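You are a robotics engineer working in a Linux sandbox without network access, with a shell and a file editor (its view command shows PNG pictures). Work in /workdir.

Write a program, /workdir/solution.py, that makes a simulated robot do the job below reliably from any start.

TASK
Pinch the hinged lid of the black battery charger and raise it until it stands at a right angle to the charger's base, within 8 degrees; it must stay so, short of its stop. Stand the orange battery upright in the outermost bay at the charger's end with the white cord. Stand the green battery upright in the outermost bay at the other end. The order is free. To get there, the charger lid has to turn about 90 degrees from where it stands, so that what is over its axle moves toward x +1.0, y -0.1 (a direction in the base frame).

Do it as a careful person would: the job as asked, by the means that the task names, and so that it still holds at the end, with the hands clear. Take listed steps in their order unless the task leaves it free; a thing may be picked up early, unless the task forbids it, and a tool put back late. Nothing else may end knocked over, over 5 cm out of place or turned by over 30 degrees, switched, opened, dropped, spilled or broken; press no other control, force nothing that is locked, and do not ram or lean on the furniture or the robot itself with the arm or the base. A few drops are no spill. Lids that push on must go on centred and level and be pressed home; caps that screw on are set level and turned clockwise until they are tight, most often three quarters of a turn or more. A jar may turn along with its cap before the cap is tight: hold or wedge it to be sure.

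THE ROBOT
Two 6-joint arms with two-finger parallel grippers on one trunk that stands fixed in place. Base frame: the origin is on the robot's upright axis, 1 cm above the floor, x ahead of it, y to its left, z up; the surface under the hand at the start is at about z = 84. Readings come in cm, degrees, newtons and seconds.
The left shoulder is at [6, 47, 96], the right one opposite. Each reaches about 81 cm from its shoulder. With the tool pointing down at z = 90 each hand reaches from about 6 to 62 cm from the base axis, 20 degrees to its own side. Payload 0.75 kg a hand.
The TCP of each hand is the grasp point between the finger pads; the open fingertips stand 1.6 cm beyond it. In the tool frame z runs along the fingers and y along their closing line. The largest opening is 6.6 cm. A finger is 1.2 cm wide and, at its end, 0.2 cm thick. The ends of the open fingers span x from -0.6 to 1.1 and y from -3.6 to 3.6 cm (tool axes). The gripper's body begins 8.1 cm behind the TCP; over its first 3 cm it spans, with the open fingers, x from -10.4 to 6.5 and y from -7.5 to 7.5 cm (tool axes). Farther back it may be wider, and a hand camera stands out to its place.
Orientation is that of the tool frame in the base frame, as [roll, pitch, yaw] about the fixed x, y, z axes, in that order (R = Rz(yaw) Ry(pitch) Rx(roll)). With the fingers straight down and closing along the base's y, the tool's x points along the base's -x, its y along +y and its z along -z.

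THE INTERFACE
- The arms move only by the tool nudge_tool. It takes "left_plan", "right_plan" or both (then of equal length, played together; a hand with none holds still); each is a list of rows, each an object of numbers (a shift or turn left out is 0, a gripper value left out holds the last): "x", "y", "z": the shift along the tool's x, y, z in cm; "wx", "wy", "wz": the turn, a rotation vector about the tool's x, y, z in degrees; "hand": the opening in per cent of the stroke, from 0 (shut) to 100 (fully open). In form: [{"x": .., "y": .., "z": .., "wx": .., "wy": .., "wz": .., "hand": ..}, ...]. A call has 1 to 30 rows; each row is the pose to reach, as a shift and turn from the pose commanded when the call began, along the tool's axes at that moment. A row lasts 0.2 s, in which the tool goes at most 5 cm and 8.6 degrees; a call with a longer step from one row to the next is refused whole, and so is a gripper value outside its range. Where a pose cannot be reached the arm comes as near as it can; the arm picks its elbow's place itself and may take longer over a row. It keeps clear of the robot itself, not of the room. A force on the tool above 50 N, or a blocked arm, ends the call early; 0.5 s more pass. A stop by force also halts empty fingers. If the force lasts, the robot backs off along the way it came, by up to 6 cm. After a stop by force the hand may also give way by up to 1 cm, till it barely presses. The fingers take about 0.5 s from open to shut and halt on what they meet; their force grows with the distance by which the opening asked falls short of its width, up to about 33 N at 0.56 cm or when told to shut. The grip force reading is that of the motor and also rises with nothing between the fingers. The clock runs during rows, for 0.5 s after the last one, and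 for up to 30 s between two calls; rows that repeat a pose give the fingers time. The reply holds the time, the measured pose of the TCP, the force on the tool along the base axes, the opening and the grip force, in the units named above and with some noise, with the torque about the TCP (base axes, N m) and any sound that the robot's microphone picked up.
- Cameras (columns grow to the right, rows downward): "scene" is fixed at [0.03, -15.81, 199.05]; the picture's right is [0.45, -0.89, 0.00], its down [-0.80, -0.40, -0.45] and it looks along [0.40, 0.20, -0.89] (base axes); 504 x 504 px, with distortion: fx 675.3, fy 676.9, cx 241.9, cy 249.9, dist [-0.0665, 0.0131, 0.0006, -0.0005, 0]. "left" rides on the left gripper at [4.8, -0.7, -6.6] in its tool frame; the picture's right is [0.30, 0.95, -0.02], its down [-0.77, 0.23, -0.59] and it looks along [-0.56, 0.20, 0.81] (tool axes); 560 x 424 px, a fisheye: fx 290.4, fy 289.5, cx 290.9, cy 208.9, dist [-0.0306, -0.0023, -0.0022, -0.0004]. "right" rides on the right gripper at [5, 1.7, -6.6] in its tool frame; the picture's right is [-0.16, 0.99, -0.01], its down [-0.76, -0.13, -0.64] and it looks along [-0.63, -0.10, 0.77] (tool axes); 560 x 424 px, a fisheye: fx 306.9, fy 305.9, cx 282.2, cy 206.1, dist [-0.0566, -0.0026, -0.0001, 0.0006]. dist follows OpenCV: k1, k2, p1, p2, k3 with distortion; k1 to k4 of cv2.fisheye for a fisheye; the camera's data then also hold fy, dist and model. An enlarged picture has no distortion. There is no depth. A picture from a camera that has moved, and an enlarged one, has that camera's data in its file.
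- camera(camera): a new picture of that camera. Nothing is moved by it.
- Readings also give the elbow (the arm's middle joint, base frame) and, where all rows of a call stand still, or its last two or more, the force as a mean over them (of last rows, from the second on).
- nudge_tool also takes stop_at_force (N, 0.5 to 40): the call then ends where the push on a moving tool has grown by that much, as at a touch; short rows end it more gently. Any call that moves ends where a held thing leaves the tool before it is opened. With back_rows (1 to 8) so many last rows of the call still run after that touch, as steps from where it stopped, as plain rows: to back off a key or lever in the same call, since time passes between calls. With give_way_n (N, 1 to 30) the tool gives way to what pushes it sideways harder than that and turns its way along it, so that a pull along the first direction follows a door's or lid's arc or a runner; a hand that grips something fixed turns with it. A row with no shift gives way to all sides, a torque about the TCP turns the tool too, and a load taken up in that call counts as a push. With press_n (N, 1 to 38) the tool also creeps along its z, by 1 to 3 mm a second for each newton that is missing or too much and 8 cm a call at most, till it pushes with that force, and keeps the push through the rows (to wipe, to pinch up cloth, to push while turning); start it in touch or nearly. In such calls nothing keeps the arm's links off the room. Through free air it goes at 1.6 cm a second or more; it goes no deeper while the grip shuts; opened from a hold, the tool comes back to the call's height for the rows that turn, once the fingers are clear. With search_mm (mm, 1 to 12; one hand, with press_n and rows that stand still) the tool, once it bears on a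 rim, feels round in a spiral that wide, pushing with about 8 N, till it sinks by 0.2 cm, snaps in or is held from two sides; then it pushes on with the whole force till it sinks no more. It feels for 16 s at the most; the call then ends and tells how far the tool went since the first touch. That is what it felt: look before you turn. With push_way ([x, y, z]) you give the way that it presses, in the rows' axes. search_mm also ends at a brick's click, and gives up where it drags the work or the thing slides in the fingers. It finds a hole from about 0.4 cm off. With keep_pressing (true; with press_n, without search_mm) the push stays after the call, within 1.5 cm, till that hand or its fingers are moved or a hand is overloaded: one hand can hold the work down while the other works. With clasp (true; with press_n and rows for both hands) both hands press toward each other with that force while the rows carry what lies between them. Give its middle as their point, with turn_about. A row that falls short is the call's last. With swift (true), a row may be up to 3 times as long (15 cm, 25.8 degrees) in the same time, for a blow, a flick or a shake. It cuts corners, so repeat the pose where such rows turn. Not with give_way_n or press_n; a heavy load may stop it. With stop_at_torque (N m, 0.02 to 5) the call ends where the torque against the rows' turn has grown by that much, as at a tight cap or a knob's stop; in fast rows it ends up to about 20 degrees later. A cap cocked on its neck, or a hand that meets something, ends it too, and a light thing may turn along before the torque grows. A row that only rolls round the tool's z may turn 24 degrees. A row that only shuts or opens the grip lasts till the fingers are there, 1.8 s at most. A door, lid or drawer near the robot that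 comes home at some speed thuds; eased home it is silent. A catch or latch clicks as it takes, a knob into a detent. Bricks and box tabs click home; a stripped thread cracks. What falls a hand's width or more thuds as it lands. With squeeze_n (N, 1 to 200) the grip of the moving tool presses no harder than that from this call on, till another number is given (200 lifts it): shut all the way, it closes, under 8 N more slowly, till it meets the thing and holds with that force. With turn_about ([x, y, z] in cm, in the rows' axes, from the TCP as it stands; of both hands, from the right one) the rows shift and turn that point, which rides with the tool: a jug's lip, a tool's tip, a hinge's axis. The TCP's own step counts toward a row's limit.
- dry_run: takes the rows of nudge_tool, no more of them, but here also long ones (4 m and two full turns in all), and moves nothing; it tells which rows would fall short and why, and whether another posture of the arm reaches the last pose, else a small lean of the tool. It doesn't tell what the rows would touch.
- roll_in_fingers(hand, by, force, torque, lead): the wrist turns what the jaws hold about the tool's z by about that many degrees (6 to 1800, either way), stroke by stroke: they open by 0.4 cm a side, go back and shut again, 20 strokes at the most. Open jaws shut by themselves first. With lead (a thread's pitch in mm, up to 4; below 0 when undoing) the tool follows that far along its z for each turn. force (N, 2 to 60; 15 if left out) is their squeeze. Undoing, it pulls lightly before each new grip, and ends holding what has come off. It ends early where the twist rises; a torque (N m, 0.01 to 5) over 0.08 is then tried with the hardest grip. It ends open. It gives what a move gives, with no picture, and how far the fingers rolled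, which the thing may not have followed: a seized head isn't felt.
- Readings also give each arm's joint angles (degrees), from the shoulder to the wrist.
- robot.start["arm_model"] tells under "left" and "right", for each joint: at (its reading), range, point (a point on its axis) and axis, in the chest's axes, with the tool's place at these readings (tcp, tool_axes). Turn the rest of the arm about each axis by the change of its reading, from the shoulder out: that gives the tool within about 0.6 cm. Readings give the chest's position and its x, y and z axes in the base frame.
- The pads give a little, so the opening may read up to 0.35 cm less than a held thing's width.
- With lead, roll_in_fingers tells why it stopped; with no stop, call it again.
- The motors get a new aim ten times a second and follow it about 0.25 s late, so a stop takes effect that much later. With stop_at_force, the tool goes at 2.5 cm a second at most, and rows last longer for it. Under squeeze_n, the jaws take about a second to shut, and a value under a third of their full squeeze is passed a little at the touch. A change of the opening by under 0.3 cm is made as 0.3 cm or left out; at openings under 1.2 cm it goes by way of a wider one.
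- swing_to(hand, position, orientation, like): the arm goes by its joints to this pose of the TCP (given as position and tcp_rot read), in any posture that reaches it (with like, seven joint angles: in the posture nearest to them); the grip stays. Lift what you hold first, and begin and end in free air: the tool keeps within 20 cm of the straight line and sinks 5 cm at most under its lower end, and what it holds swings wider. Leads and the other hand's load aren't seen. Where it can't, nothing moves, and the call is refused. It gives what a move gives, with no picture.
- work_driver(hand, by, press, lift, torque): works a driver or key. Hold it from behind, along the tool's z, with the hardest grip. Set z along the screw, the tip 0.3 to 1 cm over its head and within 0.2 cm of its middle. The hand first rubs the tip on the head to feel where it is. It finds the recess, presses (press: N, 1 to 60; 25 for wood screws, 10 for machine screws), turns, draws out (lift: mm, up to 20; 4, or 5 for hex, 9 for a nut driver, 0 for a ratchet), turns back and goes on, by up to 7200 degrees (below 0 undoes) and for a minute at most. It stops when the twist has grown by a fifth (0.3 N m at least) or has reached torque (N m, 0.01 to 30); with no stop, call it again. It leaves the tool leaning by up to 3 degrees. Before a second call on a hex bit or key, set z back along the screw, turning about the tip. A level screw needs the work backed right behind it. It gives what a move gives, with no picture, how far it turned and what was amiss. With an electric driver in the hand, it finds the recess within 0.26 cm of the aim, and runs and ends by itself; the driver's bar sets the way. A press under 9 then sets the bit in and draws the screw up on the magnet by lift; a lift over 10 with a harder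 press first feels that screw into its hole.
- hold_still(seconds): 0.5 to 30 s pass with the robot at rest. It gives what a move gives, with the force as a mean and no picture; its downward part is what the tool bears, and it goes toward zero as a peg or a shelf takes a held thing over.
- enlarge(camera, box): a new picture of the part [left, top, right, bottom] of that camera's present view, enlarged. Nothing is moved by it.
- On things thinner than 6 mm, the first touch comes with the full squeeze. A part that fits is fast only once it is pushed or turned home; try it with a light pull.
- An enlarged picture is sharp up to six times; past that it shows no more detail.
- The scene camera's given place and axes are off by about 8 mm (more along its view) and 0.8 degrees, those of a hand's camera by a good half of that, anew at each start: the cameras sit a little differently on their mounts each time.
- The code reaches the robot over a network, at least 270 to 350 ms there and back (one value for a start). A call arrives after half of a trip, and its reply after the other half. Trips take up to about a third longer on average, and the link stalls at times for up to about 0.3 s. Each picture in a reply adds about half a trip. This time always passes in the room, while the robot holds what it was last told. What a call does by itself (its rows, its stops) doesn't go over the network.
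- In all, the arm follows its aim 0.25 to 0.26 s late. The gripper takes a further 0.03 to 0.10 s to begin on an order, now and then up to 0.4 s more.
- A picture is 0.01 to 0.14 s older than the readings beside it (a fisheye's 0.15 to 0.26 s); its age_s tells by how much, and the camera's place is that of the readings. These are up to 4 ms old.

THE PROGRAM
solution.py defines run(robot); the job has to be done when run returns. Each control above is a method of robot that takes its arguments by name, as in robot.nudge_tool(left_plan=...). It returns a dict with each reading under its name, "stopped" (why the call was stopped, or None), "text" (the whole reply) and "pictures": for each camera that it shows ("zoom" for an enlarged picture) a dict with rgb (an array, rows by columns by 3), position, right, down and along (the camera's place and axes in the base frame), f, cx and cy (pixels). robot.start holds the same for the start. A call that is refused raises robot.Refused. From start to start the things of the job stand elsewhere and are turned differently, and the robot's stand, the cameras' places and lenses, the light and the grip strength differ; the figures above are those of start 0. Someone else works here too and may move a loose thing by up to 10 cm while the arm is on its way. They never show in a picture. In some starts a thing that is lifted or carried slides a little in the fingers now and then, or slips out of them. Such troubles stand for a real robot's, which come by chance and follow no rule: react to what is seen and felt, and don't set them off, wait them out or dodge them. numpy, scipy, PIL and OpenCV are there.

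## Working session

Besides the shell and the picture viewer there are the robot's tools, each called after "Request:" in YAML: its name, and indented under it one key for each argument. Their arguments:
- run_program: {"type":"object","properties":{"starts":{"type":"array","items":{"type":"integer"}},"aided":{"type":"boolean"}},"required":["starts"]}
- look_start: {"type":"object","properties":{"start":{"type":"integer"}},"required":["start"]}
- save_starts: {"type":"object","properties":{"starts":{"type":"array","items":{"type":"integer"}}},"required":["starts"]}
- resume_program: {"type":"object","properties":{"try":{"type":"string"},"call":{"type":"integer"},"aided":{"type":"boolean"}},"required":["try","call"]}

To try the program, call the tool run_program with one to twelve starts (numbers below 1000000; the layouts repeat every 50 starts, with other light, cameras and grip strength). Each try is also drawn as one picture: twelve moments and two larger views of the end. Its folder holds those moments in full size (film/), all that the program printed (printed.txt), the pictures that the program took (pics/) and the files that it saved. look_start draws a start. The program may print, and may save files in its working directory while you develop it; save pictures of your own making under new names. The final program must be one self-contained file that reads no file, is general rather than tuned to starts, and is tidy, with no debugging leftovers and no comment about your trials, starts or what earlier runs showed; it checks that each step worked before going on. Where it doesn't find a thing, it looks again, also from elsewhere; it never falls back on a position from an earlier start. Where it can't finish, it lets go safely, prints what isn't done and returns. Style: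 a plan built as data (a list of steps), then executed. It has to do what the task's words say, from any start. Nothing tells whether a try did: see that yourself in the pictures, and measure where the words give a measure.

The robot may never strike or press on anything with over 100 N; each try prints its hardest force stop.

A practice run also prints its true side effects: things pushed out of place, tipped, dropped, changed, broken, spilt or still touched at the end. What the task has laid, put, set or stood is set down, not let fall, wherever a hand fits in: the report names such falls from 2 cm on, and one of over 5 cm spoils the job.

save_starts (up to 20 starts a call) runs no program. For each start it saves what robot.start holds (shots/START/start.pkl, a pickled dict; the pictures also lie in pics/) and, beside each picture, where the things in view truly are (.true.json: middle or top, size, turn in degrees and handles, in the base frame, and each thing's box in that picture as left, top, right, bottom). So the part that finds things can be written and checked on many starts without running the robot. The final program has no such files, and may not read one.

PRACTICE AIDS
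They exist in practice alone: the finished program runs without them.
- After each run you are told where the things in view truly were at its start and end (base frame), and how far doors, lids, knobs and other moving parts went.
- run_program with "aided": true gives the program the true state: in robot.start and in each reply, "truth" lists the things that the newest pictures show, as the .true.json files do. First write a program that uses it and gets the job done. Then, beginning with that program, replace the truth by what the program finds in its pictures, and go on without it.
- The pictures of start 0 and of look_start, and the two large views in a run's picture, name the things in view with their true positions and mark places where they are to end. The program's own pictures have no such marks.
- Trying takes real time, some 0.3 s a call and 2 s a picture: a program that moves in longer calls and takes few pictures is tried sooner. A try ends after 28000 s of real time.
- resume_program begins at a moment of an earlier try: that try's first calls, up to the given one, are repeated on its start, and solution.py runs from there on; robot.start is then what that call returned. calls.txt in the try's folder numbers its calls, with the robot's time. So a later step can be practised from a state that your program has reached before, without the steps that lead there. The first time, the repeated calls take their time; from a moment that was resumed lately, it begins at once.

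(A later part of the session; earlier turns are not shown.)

```bash
cd /workdir && wc -l dev/*.py && cat dev/build.sh && cat dev/job.py
```

```text
    16 dev/an3.py
    19 dev/an4.py
     9 dev/an5.py
    14 dev/an7.py
   231 dev/arm.py
    52 dev/arm0.py
   112 dev/ba.py
    70 dev/base.py
    10 dev/camvar.py
    62 dev/debug.py
    14 dev/diag.py
    24 dev/e1.py
    42 dev/e2.py
    17 dev/e3.py
    37 dev/e4.py
    42 dev/e5.py
    77 dev/e6.py
    20 dev/e7.py
    63 dev/e8.py
     4 dev/ed.py
    61 dev/faults.py
   162 dev/find.py
    21 dev/fing.py
    13 dev/fing2.py
    41 dev/fing3.py
    24 dev/hand.py
   431 dev/job.py
    40 dev/kin.py
   465 dev/lib0.py
    64 dev/mkfaults.py
    13 dev/mont.py
    35 dev/o1.py
    12 dev/o2.py
   186 dev/plan.py
    14 dev/show.py
    11 dev/show2.py
    29 dev/util.py
     8 dev/v1.py
    10 dev/v2.py
    17 dev/v3.py
    23 dev/v4.py
    15 dev/v5.py
   433 dev/vis.py
  3063 total
cd /workdir/dev; cat vis.py hand.py find.py arm.py plan.py job.py $1 > ../solution.py; python3 -m py_compile ../solution.py; rm -rf ../__pycache__


# ---------------------------------------------------------------- the job

OVERLOOK, SIDE_VIEW = (-23, 20, 28), (-12, 24, 22)

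# A held battery over a bay: its foot's height over the deck, the shift by which it would miss
# the bay's mouth on its way down, that way, and its tilt.
Aim = namedtuple("Aim", "height miss down tilt")


class Job:
    """What is known of the things, and the skills that handle them.

    The charger's pose anchors all other poses: a hand learns where it is by looking at it.
    """

    def __init__(self, robot):
        readings = dict(robot.start)
        self.arms = [Arm(robot, name, readings) for name in ("left", "right")]
        self.scene = SceneCamera(robot)
        self.troubles = (Trouble, robot.Refused)
        self.charger, self.cord_side, self.lid = None, None, 0.0
        self.batteries, self.seats, self.least_tint = {}, {}, {}

    def other(self, arm):
        return self.arms[arm is self.arms[0]]

    def bay(self, colour):
        side = self.cord_side if colour == "orange" else -self.cord_side
        return self.charger @ frame((0, side * BAYS[-1], BAY_FLOOR))

    def battery_points(self, without=None):
        return np.vstack([np.zeros((0, 3))] + [apply(pose, battery_wire())
                         for colour, pose in self.batteries.items() if colour != without])

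    def obstacles(self, colour):
        """The charger's base, its posts and lid, the plug and what lies behind, the other battery."""
        case = np.vstack([wire(charger_shape(self.lid).solids),
                          apply(lid_turn(self.lid), lid_shape().rows[::4, :3])])
        behind = np.vstack([grid((1, 7, 0), (7, 13, 4.5), 1.5) * [1, self.cord_side, 1],
                            grid((7, -36, 0), (7, 36, 8), 2)])
        parts = case[case[:, 2] <= DECK], case[case[:, 2] > DECK], behind
        return [apply(self.charger, part) for part in parts] + [self.battery_points(colour)]

    # ------------------------------------------------------------ seeing

    def overlook(self, arm, charger, target=MIDDLE, eye=OVERLOOK):
        mirror = np.array([1, arm.side, 1])
        arm.move(charger @ arm.facing(mirror * eye, mirror * target), 4.0)

    def find_charger(self):
        for arm in self.arms:
            arm.is_at(arm.read_pose)
        self.park()
        for camera in (self.scene, *self.arms):
            if camera is not self.scene:
                self.overlook(camera, frame((np.mean(AREA_X), 0, ROUGH_TABLE)))
            for guess in charger_candidates(camera.look(), charger_shape(self.lid))[:3]:
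                picture = camera.look(apply(guess, MIDDLE), 14)
                pose = fit_charger(picture, guess, self.lid, NEAR)
                if pose is not None:
                    self.charger = levelled(picture, pose)
                    return
        raise Trouble("the charger is not in view")

    def sight(self, arm, spread, battery=None):
        """Looks at the charger, and a battery near it, to learn where the hand truly is."""
        if battery is None:
            picture = arm.look(apply(self.charger, (0, 0, 4 + self.lid / 45)), 10)
        else:
            ends = apply(self.charger, (-1, 0, 2)), apply(battery, 1.5 * EZ)
            picture = arm.look(np.mean(ends, axis=0), 6 + norm(ends[1] - ends[0]) / 2)
        other = self.other(arm)
        picture.block(other.solids(other.gap), other.pose, 0.25)
        hands = picture.blockers
        for pose in self.batteries.values():
            picture.block([BATTERY], pose, 0.1)
        pose = fit_charger(picture, self.charger, self.lid if battery is None else None, spread)
        tool = None if pose is None else self.charger @ inv(pose) @ arm.pose
        if tool is None or norm((tool - arm.read_pose)[:, 3]) > 6:
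            raise Trouble("the charger is not where it was")
        arm.is_at(tool)
        picture.pose, picture.blockers = arm.pose @ arm.mount, hands
        return picture

    def view_charger(self, eye=OVERLOOK):
        for arm in self.arms:
            self.overlook(arm, self.charger, eye=eye)
            arm.calibrate()
        pictures = [self.sight(arm, ROUGH) for arm in self.arms]
        self.anchor(pictures)
        return pictures

    def anchor(self, pictures):
        """Shifts and turns the charger's pose, with those of the hands, to agree with their readings."""
        left, right = self.arms
        yaw = heading((left.read_pose - right.read_pose)[:, 3]) - heading((left.pose - right.pose)[:, 3])
        motion = (frame(-(left.offset + right.offset) / 2)
                  @ about((left.pose + right.pose)[:3, 3] / 2, turn(yaw * EZ)))
        self.charger = motion @ self.charger
        for arm, picture in zip(self.arms, pictures):
            arm.is_at(motion @ arm.pose)
            picture.pose = motion @ picture.pose

    def find_cord(self, pictures):
        """Tells at which end the white cord crosses the charger's case."""
        def leftward(views):
            return sum(arm.side * cord_cover(view, self.charger, arm.side)
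                       for arm, view in zip(self.arms, views))

        evidence = leftward(pictures)
        if abs(evidence) < 0.07:
            evidence += leftward(self.view_charger(SIDE_VIEW))
        self.cord_side = 1 if evidence > 0 else -1

    def survey(self):
        """Finds the charger, the angle of its lid, and which batteries stand in its bays."""
        pictures = None
        if self.charger is not None:
            with suppress(Trouble):
                pictures = self.view_charger()
        if pictures is None:
            self.find_charger()
            pictures = self.view_charger()
        for _ in range(3):
            expected, self.lid = self.lid, lid_angle(pictures, self.charger)
            if abs(self.lid - expected) < 2.5:
                break
            pictures = [self.sight(arm, NEAR) for arm in self.arms]
        if self.cord_side is None:
            self.find_cord(pictures)
        for picture in pictures:
            picture.block(charger_shape(self.lid).solids, self.charger, 0.03)
        self.least_tint = {colour: least_tint(pictures, self.charger, colour) for colour in TINT_LIMITS}
        fits = [Fit(battery_shape(), pictures, self.charger @ frame((0, y, BAY_FLOOR)),
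                    (0.1, 0.1, 0.5, 3, 3, 0), EZ).search(30, 4, 0.1) for y in BAYS]
        self.seats = {colour: pose for pose, support in sorted(fits, key=lambda fit: fit[1])
                      for colour in TINT_LIMITS
                      if support > 0.43 and self.has_colour(pictures, pose, colour)}
        self.batteries.update({colour: at_rest(pose) for colour, pose in self.seats.items()})

    def has_colour(self, pictures, battery, colour):
        return max(sleeve_tint(picture, battery, colour) for picture in pictures) > self.least_tint[colour]

    def lookouts(self, side):
        """Brings the cameras, one after the other, to where they see the table; yields their views."""
        arms = sorted(self.arms, key=lambda arm: -arm.side * side)
        for targets, aside in (((MIDDLE, (-15, 13, 0)), 13), (((0, 22, 0), (-15, 28, 0)), 32)):
            for arm, target in product(arms, targets):
                self.overlook(arm, self.charger, target)
                yield arm, arm.look()
            self.park()
            for arm in arms:
                yield self.scene, self.scene.look(apply(self.charger, (-7, aside * arm.side, 0)), 20)

    def find_battery(self, colour):
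        """Looks where the battery was last seen, and then all over the table."""
        if colour in self.seats:
            return True
        last = [self.batteries.pop(colour)] if colour in self.batteries else []
        best = 0.0
        for camera, view in self.lookouts(((last + [self.bay(colour)])[0] - self.charger)[1, 3]):
            guesses = [(None, pose) for pose in last if view.shows(apply(inv(view.pose) @ pose, [EZ]))[0]]
            for _, guess in distinct(guesses + battery_guesses(view, colour, self.charger), 3, 180):
                picture = camera.look(apply(guess, SLEEVE / 2 * EZ), 5)
                for score, pose in batteries_in(picture, colour, self.charger, self.least_tint[colour]):
                    if score > best:
                        best, self.batteries[colour] = score, pose
                if best > 0.68:
                    return True
        return best > 0

    def fit_battery(self, colour, pictures, spreads):
        """The battery's pose in close pictures; a wider search counts only if it fits clearly better."""
        best, needed = None, 0.38
        for spread in spreads:
            pose, support = Fit(battery_shape(), pictures, self.batteries[colour], spread,
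                                GRIP_HEIGHT * EZ).search(200, 10, 0.1)
            if support > needed and self.has_colour(pictures, pose, colour):
                best, needed = pose, support + 0.05
        if best is None:
            raise Trouble(f"the {colour} battery is not where it was")
        return best

    # ------------------------------------------------------------ the lid

    def lid_is_upright(self):
        return abs(self.lid - 90) < 4

    def raise_lid(self):
        """One hand steadies the light charger while the other pinches the lid and swings it up."""
        for colour in TINT_LIMITS:
            self.find_battery(colour)
        lifter, lift, holder, hold = choose_lid_grips(
            self.arms, self.charger, self.cord_side, apply(inv(self.charger), self.battery_points()))
        self.overlook(lifter, self.charger)

        def steadying(back):
            return self.charger @ steadying_pose(holder, *hold, back)

        clear = holder.facing((raised(steadying(8), 6) @ holder.mount)[:3, 3],
                              apply(self.charger, 2 * MIDDLE))
        holder.move(clear)
        self.sight(holder, ROUGH)
        holder.move(steadying(3), 1.5)
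        self.sight(holder, NEAR)
        holder.grip(0, 20)
        holder.move(raised(steadying(0), 0.4), 0.8)
        holder.settle(raised(steadying(0), 0.4), 0.2)
        holder.move(steadying(0), 0.5, learn=0)
        press = 2.0 * (0.55 * unit((holder.shoulder - self.charger[:3, 3]) * [1, 1, 0]) - EZ)
        holder.push(press)
        self.swing_lid(lifter, lift)
        holder.push(-press)
        holder.move(steadying(3), 1.0)
        holder.move(clear, gap=Arm.STROKE)

    def swing_lid(self, arm, angles):
        def pinching(lid, back=0):
            return self.charger @ backed(pinch_pose(arm, *angles, lid), back)

        self.sight(arm, NEAR)
        arm.move(pinching(self.lid, 6), gap=4.5)
        self.sight(arm, ROUGH)
        arm.move(pinching(self.lid, 2.5), 1.5, gap=2.2)
        self.sight(arm, FINE)
        arm.move(pinching(self.lid), 0.8)
        arm.settle(pinching(self.lid))
        arm.grip(0, 6)
        if 0.3 < arm.gap < 0.9:
            goal = 90 + 0.5 * np.sign(90 - self.lid)
            arc = np.linspace(self.lid, goal, int(abs(goal - self.lid) / 2.5) + 2)[1:]
            for part in np.array_split(arc, len(arc) // 10 + 1):
                arm.follow([pinching(lid) for lid in part], learn=0.4)
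                self.lid = part[-1]
        arm.grip(2.0)
        arm.lag = Arm.LAG.copy()
        arm.move(pinching(self.lid, 3), 0.6)
        arm.move(pinching(self.lid, 9), gap=Arm.STROKE)
        self.overlook(arm, self.charger)

    # ------------------------------------------------------------ the batteries

    def is_placed(self, colour):
        return colour in self.seats and norm((self.seats[colour] - self.bay(colour))[:, 3]) < 0.5

    def place(self, colour):
        """Stands the battery in its bay, or else lays it where the next attempt can take it up."""
        if abs(self.lid - 90) > 12:
            raise Trouble("the lid is in the way")
        if not self.find_battery(colour):
            raise Trouble(f"the {colour} battery is not in view")
        planner = TransferPlanner(self.arms, self.charger, self.bay(colour), self.obstacles(colour))
        transfer = planner.plan(self.batteries[colour])
        arm, watcher = transfer.arm, self.other(transfer.arm)
        watcher.move(watcher.home, 4.0)
        self.pick(arm, colour, transfer)
        arm.carry(transfer.way)
        if transfer.to_bay:
            self.approach(arm, colour)
            self.insert(arm, colour)
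        arm.release()

    def pick(self, arm, colour, transfer):
        upright = stands(self.batteries[colour])
        opening, tilt = (4.0, 3) if upright else (transfer.width + 1.7, 6)
        arm.move(raised(backed(self.batteries[colour] @ transfer.grip, 7), 4 if upright else 12))
        for back, step, spread in ((7, 3.0, 1.2), (3, 1.5, 0.5), (0, 0.8, 0.25)):
            battery = self.batteries[colour]
            arm.move(backed(battery @ transfer.grip, back), step, gap=opening if back < 7 else None)
            picture = arm.look(apply(battery, LENGTH / 2 * EZ), 4 + 2.5 * spread)
            picture.block(base_shape().solids, self.charger, -spread)
            seen = at_rest(self.fit_battery(colour, [picture], np.outer([1, 2], [spread] * 3 + [tilt, tilt, 0])))
            error = frame(apply(battery - seen, GRIP_HEIGHT * EZ))
            if norm(error[:3, 3]) > 3:
                raise Trouble(f"the {colour} battery has moved")
            arm.is_at(error @ arm.pose)
            self.batteries[colour] = error @ seen
        arm.settle(self.batteries[colour] @ transfer.grip, tries=4 if upright else 2)
        arm.grip(0, 30)
        if abs(arm.gap + 0.1 - transfer.width) > 0.4:
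            raise Trouble(f"the fingers missed the {colour} battery")
        arm.held, arm.trail = inv(transfer.grip), [arm.read_pose]

    def approach(self, arm, colour):
        """Brings the held battery over the deck, and the other hand to watch it from the side."""
        bay, watcher = self.bay(colour), self.other(arm)
        post = bay @ watcher.facing(np.array([-9, 20 * watcher.side, 12]), 3 * EZ)
        watcher.move(raised(backed(post, 5), 5), 4.0)
        self.measure(arm, colour, ROUGH)
        self.hover(arm, bay @ frame((-2, 0, 0)))
        watcher.move(post)
        self.measure(arm, colour, NEAR)

    def measure(self, arm, colour, spread):
        """Finds from both hands' cameras how the held battery hangs over the charger."""
        self.batteries[colour] = arm.pose @ arm.held
        pictures = [self.sight(arm, min(spread, NEAR), arm.pose @ arm.held),
                    self.sight(self.other(arm), spread, arm.pose @ arm.held)]
        for picture in pictures:
            picture.block(base_shape().solids, self.charger, 0.03)
        self.batteries[colour] = arm.pose @ arm.held
        self.batteries[colour] = self.fit_battery(
            colour, pictures, ((0.3, 0.3, 0.3, 5, 5, 0), (0.6, 0.6, 1.2, 14, 14, 0)))
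        arm.held = inv(arm.pose) @ self.batteries[colour]
        if spread > FINE and not self.has_colour(pictures[1:], self.batteries[colour], colour):
            raise Trouble(f"the two cameras disagree on the {colour} battery")

    def aim(self, arm, bay):
        foot = (arm.pose @ arm.held)[:3, 3]
        down, way = arm.way_down(foot), apply(bay, (DECK - BAY_FLOOR) * EZ) - foot
        return Aim(-way[2], way + way[2] * down, down, angle((arm.pose @ arm.held)[:3, 2], EZ))

    def hover(self, arm, bay):
        """Brings the held battery upright over a place on the deck, rising first if it hangs low."""
        if self.aim(arm, bay).height < 0.6:
            arm.move(raised(arm.pose, HOVER - self.aim(arm, bay).height), 0.5)
        for _ in range(5):
            if self.aim(arm, bay).height < 0.6:
                arm.push(0.4 * EZ)
        battery, aim = arm.pose @ arm.held, self.aim(arm, bay)
        upright = about(battery[:3, 3], turn_onto(battery[:3, 2], EZ))
        goal = frame(aim.miss + (aim.height - 1.0) * aim.down) @ upright @ arm.pose
        if angle(goal[:3, 2], -EZ) > 78:
            raise Trouble("the battery has turned in the fingers")
        arm.move(goal, 1.0)

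    def creep(self, arm, bay, level):
        """Centres the held battery by small steps and sinks it to a level, or until it lands."""
        idle, lowest = 0.0, np.inf
        for _ in range(60):
            height, miss, down, _ = self.aim(arm, bay)
            centred = norm(miss) < 0.04 + 0.2 * max(height - max(level, 0.3), 0) or height < -0.2
            if height < lowest - 0.1:
                idle, lowest = 0.0, height
            if centred and height < level or idle > 0.75:
                return
            sink = 0.15 if centred or height < 0.08 else 0.0
            idle += sink * (height < 0.2)
            sideways = 0 if norm(miss) < 0.025 else np.clip(0.7 * norm(miss), 0.04, 0.15)
            arm.push(sideways * unit(miss) + sink * down)

    def align(self, arm, colour):
        """Brings the battery's foot just over the bay's mouth, as the cameras see it."""
        bay = self.bay(colour)
        for _ in range(4):
            aim = self.aim(arm, bay)
            if aim.height < 0.15 or norm(aim.miss) > 0.8 or aim.tilt > 2.5:
                self.hover(arm, bay)
            self.creep(arm, bay, 0.7)
            self.measure(arm, colour, FINE)
            aim = self.aim(arm, bay)
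            if norm(aim.miss) < (0.07 if aim.height > -0.2 else 0.3):
                return

    def insert(self, arm, colour):
        bay = self.bay(colour)
        for _ in range(5):
            self.align(arm, colour)
            self.creep(arm, bay, -0.35)
            for _ in range(4):
                self.measure(arm, colour, FINE)
                aim = self.aim(arm, bay)
                if aim.height > -0.2 or norm(aim.miss) > 0.5:
                    break
                depth = min(DECK - BAY_FLOOR, apply(inv(arm.held), FINGERTIP)[:, 2].min() - 0.1)
                if aim.height + depth < 0.6:
                    return
                arm.move(raised(arm.pose, -depth - aim.height), 0.4, learn=0)
        raise Trouble(f"the {colour} battery does not go into its bay")

    # ------------------------------------------------------------ getting clear

    def take_back(self, arm):
        """Sets a held battery down where it was taken up, unless its foot is in a bay."""
        x, y, z = (inv(self.charger) @ arm.pose @ arm.held)[:3, 3]
        if abs(x) < 0.6 and abs(y) < 4.2 and z < DECK - 0.6:
            return
        origin, *way = map(arm.as_true, arm.trail)
        sunk = self.charger[2, 3] - apply(origin @ arm.held, battery_wire())[:, 2].min()
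        arm.carry([raised(arm.pose, HOVER), *way[::-1], raised(origin, max(sunk, 0))])

    def let_go(self):
        for arm in sorted(self.arms, key=lambda arm: -arm.pose[2, 3]):
            with suppress(*self.troubles):
                if arm.held is not None and arm.gap > 1.0:
                    self.take_back(arm)
            with suppress(*self.troubles):
                if arm.pose[2, 3] < ROUGH_TABLE + 19:
                    arm.release()
        with suppress(*self.troubles):
            self.park()

    def park(self):
        for arm in self.arms:
            arm.swing_home()
            arm.calibrate()


Step = namedtuple("Step", "goal action check arguments attempts")

PLAN = [
    Step("raise the lid to a right angle", Job.raise_lid, Job.lid_is_upright, (), 4),
    Step("stand the orange battery in the outer bay at the cord's end",
         Job.place, Job.is_placed, ("orange",), 8),
    Step("stand the green battery in the outer bay at the other end",
         Job.place, Job.is_placed, ("green",), 8),
]
FAILED_SURVEYS = 3


def run(robot):
    """Looks, takes the first step of the plan that is still open, and looks again."""
    job, attempts, open_steps = Job(robot), Counter(), PLAN
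    while attempts[None] < FAILED_SURVEYS:
        step = None
        try:
            job.survey()
            open_steps = [step for step in PLAN if not step.check(job, *step.arguments)]
            step = next((step for step in open_steps if attempts[step] < step.attempts), None)
            if step is None:
                break
            step.action(job, *step.arguments)
        except job.troubles as trouble:
            print("Trouble:", trouble)
            job.let_go()
        attempts[step] += 1
    job.let_go()
    for step in open_steps:
        print("Not done:", step.goal)
```

```bash
cd /workdir && cat dev/vis.py dev/hand.py
```

```text
from collections import Counter, namedtuple
from contextlib import suppress
from itertools import product

import cv2
import numpy as np
from scipy.spatial import ConvexHull
from scipy.spatial.transform import Rotation

# ---------------------------------------------------------------- geometry

EX, EY, EZ = np.eye(3)


def unit(v):
    v = np.asarray(v, float)
    return v / (np.linalg.norm(v, axis=-1, keepdims=True) + 1e-12)


def norm(v):
    return float(np.linalg.norm(v))


def turn(vector):
    """Rotation matrix of a rotation vector in degrees."""
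    return Rotation.from_rotvec(vector, degrees=True).as_matrix()


def turn_vector(matrix):
    return Rotation.from_matrix(matrix[:3, :3]).as_rotvec(degrees=True)


def angle(a, b):
    return float(np.degrees(np.arctan2(norm(np.cross(a, b)), np.dot(a, b))))


def turn_onto(a, b):
    """The least rotation that takes direction a to direction b."""
    return turn(unit(np.cross(a, b)) * angle(a, b))


def frame(place=(0, 0, 0), axes=None):
    pose = np.eye(4)
    pose[:3, 3] = place
    if axes is not None:
        pose[:3, :3] = axes
    return pose


def inv(pose):
    return frame(-pose[:3, :3].T @ pose[:3, 3], pose[:3, :3].T)


def apply(pose, points):
    return np.asarray(points, float) @ pose[:3, :3].T + pose[:3, 3]


def about(point, matrix):
    """The motion that turns space by a rotation matrix about a point."""
    point = np.asarray(point, float)
    return frame(point - matrix @ point, matrix)


# ---------------------------------------------------------------- shapes

def corners(low, high):
    return np.array([[x, y, z] for x in (low[0], high[0]) for y in (low[1], high[1])
                     for z in (low[2], high[2])], float)


def grid(low, high, spacing):
    return np.array(list(product(*(np.arange(a, b + 0.01, spacing) for a, b in zip(low, high)))))


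class Solid:
    """A convex body that can hide edges."""

    def __init__(self, points):
        self.points = np.asarray(points, float)
        self.planes = np.unique(ConvexHull(self.points).equations.round(5), axis=0)

    def moved(self, pose):
        return Solid(apply(pose, self.points))

    def distance(self, points):
        """A lower bound of the distance to the nearest of the points."""
        return (points @ self.planes[:, :3].T + self.planes[:, 3]).max(1).min()

    def wire(self):
        """Points along the body's edges."""
        faces = ConvexHull(self.points).simplices
        edges = np.unique(np.sort(np.vstack([faces[:, :2], faces[:, 1:], faces[:, ::2]])), axis=0)
        return np.vstack([np.linspace(a, b, int(norm(a - b) / 1.5) + 2) for a, b in self.points[edges]])

    def hides(self, points, eye, margin=0.0):
        way = unit(eye - points) @ self.planes[:, :3].T
        room = margin - self.planes[:, 3] - points @ self.planes[:, :3].T
        reach = room / np.where(np.abs(way) < 1e-9, 1e-9, way)
        enters = np.where(way <= -1e-9, reach, -np.inf).max(1)
        leaves = np.where(way > -1e-9, reach, np.inf).min(1)
        return (leaves > np.maximum(enters, 0.45)) & (enters < np.linalg.norm(eye - points, axis=1))


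class Shape:
    """Points on the edges of a thing.

    A row holds the point, the edge's direction, the normals of the two faces that meet
    there, the radius to which the edge is rounded, and a weight.
    """

    SPACING = 0.25

    def __init__(self):
        self.rows = np.zeros((0, 14))
        self.solids = []

    def add(self, points, along, face_a, face_b, radius=0.0, weight=1.0):
        parts = np.broadcast_arrays(points, along, face_a, face_b)
        extra = np.tile([radius, weight], (len(points), 1))
        self.rows = np.vstack([self.rows, np.hstack([*parts, extra])])

    def edge(self, start, end, face_a, face_b, radius=0.0, weight=1.0):
        start, span = np.asarray(start, float), np.subtract(end, start)
        count = max(2, int(norm(span) / self.SPACING))
        points = start + np.outer((np.arange(count) + 0.5) / count, span)
        self.add(points, unit(span), face_a, face_b, radius, weight)

    def box(self, low, high, radius, weight=1.0):
        low, high = np.minimum(low, high), np.maximum(low, high)
        middle, half = (low + high) / 2, (high - low) / 2
        self.solids.append(Solid(corners(low, high)))
        for along, one, two in ((EX, EY, EZ), (EY, EZ, EX), (EZ, EX, EY)):
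            for a in (one, -one):
                for b in (two, -two):
                    centre, arm = middle + (a + b) * (half - radius), along * (half - 0.2)
                    self.edge(centre - arm, centre + arm, a, b, radius, weight)

    def tube(self, start, end, radius, weight=1.0):
        for side in (radius, -radius):
            self.edge(start, end, 0 * EX, 0 * EX, side, weight)

    def ring(self, centre, radius, face, count=16, weight=1.0):
        phase = np.arange(count) * 2 * np.pi / count
        out = np.outer(np.cos(phase), EX) + np.outer(np.sin(phase), EY)
        self.add(centre + radius * out, np.cross(EZ, out), out, out if face is None else face,
                 0.0, weight)

    def join(self, other, pose):
        rows = other.rows.copy()
        rows[:, :12] = (rows[:, :12].reshape(-1, 3) @ pose[:3, :3].T).reshape(-1, 12)
        rows[:, :3] += pose[:3, 3]
        self.rows = np.vstack([self.rows, rows])
        self.solids += [solid.moved(pose) for solid in other.solids]
        return self

    def outline(self, eye):
        """The edge points that show from eye, with their directions and weights."""
        point, along, a, b = (self.rows[:, k:k + 3] for k in (0, 3, 6, 9))
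        radius, weight = self.rows[:, 12:13], self.rows[:, 13]
        sight = eye - point
        sees_a, sees_b = (sight * a).sum(1) > 0, (sight * b).sum(1) > 0
        rim = unit(np.cross(along, sight))
        rim[(rim * (a + b)).sum(1) < 0] *= -1
        crease = sees_a & sees_b
        point = point + radius * np.where(crease[:, None], unit(a + b), rim)
        weight = np.where(crease & (radius[:, 0] > 0), 0.5 * weight, weight)
        shown = sees_a | sees_b | ~a.any(1)
        for solid in self.solids:
            shown[shown] = ~solid.hides(point[shown], eye)
        return point[shown], along[shown], weight[shown]


# The charger's frame: origin under its middle, x toward the hinge, y along the row of bays.
DECK, BAY_FLOOR, BAYS = 3.0, 1.2, (-3.6, -1.2, 1.2, 3.6)
HINGE = np.array([3.75, 0.0, 7.2])
HANDLE = np.array([-3.4, 0.0, 7.2])
MIDDLE = np.array([0.0, 0.0, DECK])
LAMPS = np.array([[-2.44, 4.2, DECK], [-2.44, -4.2, DECK]])


def base_shape():
    shape = Shape()
    shape.box((-3.72, -5.45, 0.0), (3.72, 5.45, BAY_FLOOR), 0.25, 0.5)
    for side in (1, -1):
        shape.box((0.8 * side, -5.5, BAY_FLOOR), (3.75 * side, 5.5, DECK), 0.17)
        shape.box((2.55, 4.3 * side, DECK - 0.4), (3.75, 5.5 * side, 6.85), 0.14)
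    for y in (-4.8, -2.4, 0.0, 2.4, 4.8):
        shape.box((-0.8, y - 0.4, BAY_FLOOR), (0.8, y + 0.4, DECK), 0.08)
    for lamp in LAMPS:
        shape.ring(lamp + 0.02 * EZ, 0.39, None, weight=2.0)
    return shape


def lid_shape():
    shape = Shape()
    shape.box((-1.2, -5.5, 6.9), (3.75, 5.5, 7.5), 0.12)
    shape.tube(HANDLE - 1.3 * EY, HANDLE + 1.3 * EY, 0.3)
    for y in (2.2, -2.2):
        shape.tube((-2.5, y, HANDLE[2]), (-1.4, y, HANDLE[2]), 0.3)
    return shape


def lid_turn(degrees):
    return about(HINGE, turn(degrees * EY))


def charger_shape(lid):
    """The charger with its lid at an angle, or with None its base alone."""
    return base_shape() if lid is None else base_shape().join(lid_shape(), lid_turn(lid))


# A battery's frame: origin in the middle of its flat end, z toward the cap.
RADIUS, SLEEVE, LENGTH = 0.72, 3.65, 4.87


def battery_shape():
    shape = Shape()
    shape.tube(0.15 * EZ, SLEEVE * EZ, RADIUS)
    shape.tube(SLEEVE * EZ, (LENGTH - 0.1) * EZ, RADIUS - 0.03, 0.7)
    shape.ring(0.06 * EZ, RADIUS - 0.05, None, 24)
    shape.ring(SLEEVE * EZ, RADIUS - 0.03, None, 24)
    shape.ring(LENGTH * EZ, RADIUS - 0.06, EZ, 24, 0.7)
    return shape


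def battery_wire(length=LENGTH):
    rings = Shape()
    for height in np.linspace(0, length, 4):
        rings.ring(height * EZ, RADIUS, None)
    return rings.rows[:, :3]


# ---------------------------------------------------------------- pictures

class Picture:
    """A picture, its lens, the camera's pose as read, and the solids that block its view."""

    def __init__(self, data):
        self.rgb = np.ascontiguousarray(data["rgb"], np.uint8)
        self.size = np.array(self.rgb.shape[1::-1])
        self.pose = frame(data["position"], Rotation.from_matrix(
            np.column_stack([data["right"], data["down"], data["along"]])).as_matrix())
        self.focal = np.array([data["f"], data.get("fy", data["f"])], float)
        self.centre = np.array([data["cx"], data["cy"]], float)
        self.lens, self.dist = data.get("model"), np.asarray(data.get("dist", []), float)
        self.log = cv2.GaussianBlur(np.log(self.rgb.astype(np.float32) + 12), (0, 0), 0.9)
        self.blockers = []

    def project(self, points):
        x, y, z = np.moveaxis(np.asarray(points, float), -1, 0)
        k = self.dist
        if self.lens == "fisheye":
            off = np.hypot(x, y) + 1e-12
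            theta = np.arctan2(off, z)
            scale = theta * np.polyval([*k[::-1], 1], theta ** 2) / off
            u, v = x * scale, y * scale
        else:
            u, v = x / np.maximum(z, 1e-3), y / np.maximum(z, 1e-3)
            if k.size:
                r2 = np.minimum(u * u + v * v, 1.0)
                scale = np.polyval([k[4], k[1], k[0], 1], r2)
                u, v = (u * scale + 2 * k[2] * u * v + k[3] * (r2 + 2 * u * u),
                        v * scale + 2 * k[3] * u * v + k[2] * (r2 + 2 * v * v))
        return np.stack([u, v], -1) * self.focal + self.centre

    def rays(self, pixels):
        flat = ((np.asarray(pixels, float) - self.centre) / self.focal).reshape(-1, 1, 2)
        if self.lens == "fisheye":
            flat = cv2.fisheye.undistortPoints(flat, np.eye(3), self.dist)
        elif self.dist.size:
            flat = cv2.undistortPoints(flat, np.eye(3), self.dist)
        return unit(np.column_stack([flat[:, 0], np.ones(len(flat))]))

    def seen_at(self, pixel, height):
        """The point at that height that shows in a pixel."""
        eye, ray = self.pose[:3, 3], self.pose[:3, :3] @ self.rays(pixel)[0]
        return eye + ray * (height - eye[2]) / min(ray[2], -0.05)

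    def block(self, solids, pose, margin):
        self.blockers = self.blockers + [(solid.moved(inv(self.pose) @ pose), margin)
                                         for solid in solids]

    def shows(self, points, border=4):
        pixels = self.project(points)
        shown = ((pixels > border) & (pixels < self.size - 1 - border)).all(1) & (points[:, 2] > 1)
        for solid, margin in self.blockers:
            shown &= ~solid.hides(points, np.zeros(3), margin)
        return shown

    def values(self, image, pose, points):
        """What an image made from the picture holds at those points of a thing that show."""
        points = apply(inv(self.pose) @ pose, points)
        columns, rows = self.project(points[self.shows(points)]).round().astype(int).T
        return image[rows, columns] if len(rows) else np.zeros(1)

    def trace(self, points, along):
        """Pixels of edge points, and the edges' unit normals in the picture."""
        pixels = self.project(points)
        tangent = unit(self.project(points + 0.01 * along) - pixels)
        return pixels, tangent[:, ::-1] * [1, -1]


def sample(image, pixels):
    return cv2.remap(image, np.asarray(pixels, np.float32), None, cv2.INTER_CUBIC,
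                     borderMode=cv2.BORDER_REPLICATE)


def edge_field(image, floor):
    """Edge directions as doubled-angle complex numbers, near unit length on clear edges."""
    slope = (cv2.Sobel(image, cv2.CV_32F, 1, 0) + 1j * cv2.Sobel(image, cv2.CV_32F, 0, 1)) / 8
    return (slope ** 2).sum(2) / ((np.abs(slope) ** 2).sum(2) + floor ** 2)


def find_edges(image, pixels, normals, span):
    """For each pixel, the offset to the best edge along its normal, and that edge's contrast."""
    step = max(0.5, span / 12)
    count = int(span / step) + 2
    offsets = step * np.arange(-count, count + 1)
    line = pixels[:, None] + offsets[:, None] * normals[:, None]
    beside = (normals[:, ::-1] * [1, -1])[:, None]
    profile = sum(sample(image, line + k * beside) for k in (-1.5, 0, 1.5)) / 3
    contrast = np.linalg.norm(profile[:, 2:] - profile[:, :-2], axis=2) / (2 * step)
    offsets = offsets[2:-2]
    left, here, right = contrast[:, :-2], contrast[:, 1:-1], contrast[:, 2:]
    peaks = np.where((here >= left) & (here > right), here, 0)
    best = (peaks / (peaks + 0.12) * np.exp(-0.5 * (offsets / span) ** 2)).argmax(1)
    at = np.arange(len(best)), best
    refine = 0.5 * (right - left)[at] / np.maximum((2 * here - left - right)[at], 1e-6)
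    return offsets[best] + step * np.clip(refine, -0.5, 0.5), peaks[at]


# ---------------------------------------------------------------- fitting shapes to pictures

def shifted(pose, change, pivot):
    """A pose changed by a shift and a turn about pivot, both in its own axes."""
    return pose @ frame(change[:3]) @ about(pivot, turn(change[3:]))


def visible_outline(picture, shape, pose):
    """The part of a shape's outline that a picture shows, with the shape at pose in the camera."""
    point, along, weight = shape.outline(inv(pose)[:3, 3])
    shown = picture.shows(apply(pose, point))
    return point[shown], along[shown], weight[shown]


class Fit:
    """Fits a shape's pose to the edges in one or more pictures.

    spread tells how far off the expected pose may be: three shifts, and three turns about pivot.
    """

    def __init__(self, shape, pictures, pose, spread, pivot):
        self.shape, self.pose = shape, pose
        self.views = [(picture, inv(picture.pose) @ pose) for picture in pictures]
        self.spread, self.pivot = np.asarray(spread, float) + 1e-6, np.asarray(pivot, float)
        self.expected = sum(visible_outline(picture, shape, view)[2].sum() for picture, view in self.views)

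    def scale(self, picture, pose):
        return picture.focal[0] / norm(apply(pose, self.pivot))

    def match(self, change, span):
        """Edge offsets in cm, their derivatives by the change, contrasts and weights."""
        found = [(np.zeros(0), np.zeros((0, 6)), np.zeros(0), np.zeros(0))]
        for picture, expected in self.views:
            pose = shifted(expected, change, self.pivot)
            point, along, weight = visible_outline(picture, self.shape, pose)
            if len(point) < 4:
                continue
            scale = self.scale(picture, pose)
            pixels, normals = picture.trace(apply(pose, point), along @ pose[:3, :3].T)
            offset, contrast = find_edges(picture.log, pixels, normals, max(1.5, span * scale))
            slopes = [((picture.project(apply(shifted(expected, change + step, self.pivot), point))
                        - pixels) * normals).sum(1) for step in 1e-3 * np.eye(6)]
            found.append((offset / scale, np.column_stack(slopes) * 1e3 / scale, contrast, weight))
        return [np.concatenate(part) for part in zip(*found)]

    def refine(self, change, spans):
        """Returns the improved change and the share of the outline that is seen."""
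        for span in spans:
            offset, slopes, contrast, weight = self.match(change, span)
            clear = contrast ** 2 / (contrast ** 2 + 0.05 ** 2)
            step, width = np.zeros(6), 0.35 * span
            for _ in range(6):
                close = 1 / (1 + ((offset - slopes @ step) / width) ** 2)
                weighed = slopes.T * (weight * clear * close / (3 * width) ** 2)
                step = np.linalg.solve(weighed @ slopes + np.diag(self.spread ** -2),
                                       weighed @ offset - change * self.spread ** -2)
            change = change + step
        hit = np.exp(-0.5 * ((offset - slopes @ step) / (0.45 * span)) ** 2)
        return change, float((weight * clear * hit).sum() / (max(weight.sum(), 0.7 * self.expected) + 3))

    def guesses(self, count, cell, around=np.zeros(6), share=1.0):
        """Slides the outline, as seen from various places, over the first view; best first."""
        picture, expected = self.views[0]
        scale = self.scale(picture, expected)
        shrink = min(1.0, 1 / (cell * scale))
        small = cv2.resize(picture.log, None, fx=shrink, fy=shrink, interpolation=cv2.INTER_AREA)
        reach = int(2.5 * share * self.spread[:3].max() * scale * shrink) + 2
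        field = np.pad(edge_field(cv2.GaussianBlur(small, (0, 0), 0.6), 0.1), reach + 1)
        windows = np.lib.stride_tricks.sliding_window_view(field, (2 * reach + 1,) * 2)
        first = shifted(expected, around, self.pivot)
        middle = apply(first, self.pivot)
        point, along, weight = self.shape.outline(inv(first)[:3, 3])
        every = slice(None, None, 1 + len(point) // 250)
        point, along, weight = point[every], along[every], weight[every]
        dice, found = np.random.default_rng(0), []
        for k in range(count):
            change = around + dice.normal(size=6) * share * self.spread * (k > 0)
            pose = shifted(expected, change, self.pivot)
            pose = frame(axes=turn_onto(apply(pose, self.pivot), middle)) @ pose
            shown = picture.shows(apply(pose, point))
            pixels, normals = picture.trace(apply(pose, point[shown]), along[shown] @ pose[:3, :3].T)
            u, v = np.floor((pixels + 0.5) * shrink).astype(int).T + 1
            want = (weight[shown] * (normals @ [1, -1j]) ** 2).astype(field.dtype)
            score = np.tensordot(want, windows[v, u], 1).real / weight.sum()
            slide = np.array(np.unravel_index(score.argmax(), score.shape)[::-1]) - reach
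            there = picture.rays(picture.project(middle) + slide / shrink)[0]
            step = inv(expected) @ frame(axes=turn_onto(middle, there)) @ pose
            found.append((score.max(), np.r_[apply(step, self.pivot) - self.pivot, turn_vector(step)]))
        return sorted(found, key=lambda item: -item[0])

    def best(self, changes, spans):
        fits = [self.refine(change, spans) for change in changes]
        return max(fits, key=lambda fit: fit[1] - 0.002 * norm(fit[0] / self.spread) ** 2)

    def search(self, count=200, keep=12, cell=0.18):
        """The pose that fits best, and the share of the outline that supports it."""
        change = np.zeros(6)
        for share, size, spans in ((1.0, 1.4 * cell, (0.5, 0.3, 0.2, 0.12)), (0.4, cell, (0.2, 0.12))):
            guesses = [guess for _, guess in self.guesses(count, size, change, share)[:keep]]
            change, _ = self.best([change] + guesses, spans)
        change, support = self.refine(change, (0.2, 0.15, 0.12, 0.1, 0.08, 0.08, 0.08))
        return shifted(self.pose, change, self.pivot), support

def finger_shape(gap):
    """The outline of the fingers' ends as the hand's own camera sees it, in the tool frame."""
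    shape = Shape()
    edges = (((0.8, 0.0, 1.65), (-0.13, -0.03, 1.58), 4.0),
             ((-0.13, -0.03, 1.58), (-1.58, 0.36, -2.5), 1.0),
             ((0.8, 0.16, 1.65), (1.69, 1.82, -2.5), 1.0))
    for side in (1, -1):
        for *ends, weight in edges:
            start, end = (np.array(ends) + gap / 2 * EY) * [1, side, 1]
            shape.edge(start, end, 0 * EX, 0 * EX, weight=weight)
    return shape


def hand_solids(gap):
    wedge = np.array([[0.8, 0, 1.65], [-0.13, 0, 1.6], [0.8, 0.16, 1.65], [-0.13, 0.16, 1.6],
                      [2, 0.45, -3.9], [2, 2.4, -3.9], [-2.1, 0.45, -3.9], [-2.1, 2.4, -3.9]])
    root = np.vstack([wedge[4:], corners((-2.7, 0.55, -6.2), (2.9, 2.5, -4.7)),
                      corners((-2.7, 0.6, -8.1), (1.5, 2.5, -8.0))])
    fingers = [(part + gap / 2 * EY) * [1, side, 1] for part in (wedge, root) for side in (1, -1)]
    body = [corners((-3, -7.5, -13), (3, 7.5, -8.1)), corners((-10.4, -2.8, -14), (-2, 2.8, -8.1)),
            corners((-3.5, -3.5, -23), (3.5, 3.5, -12))]
    return [Solid(points) for points in fingers + body]
```

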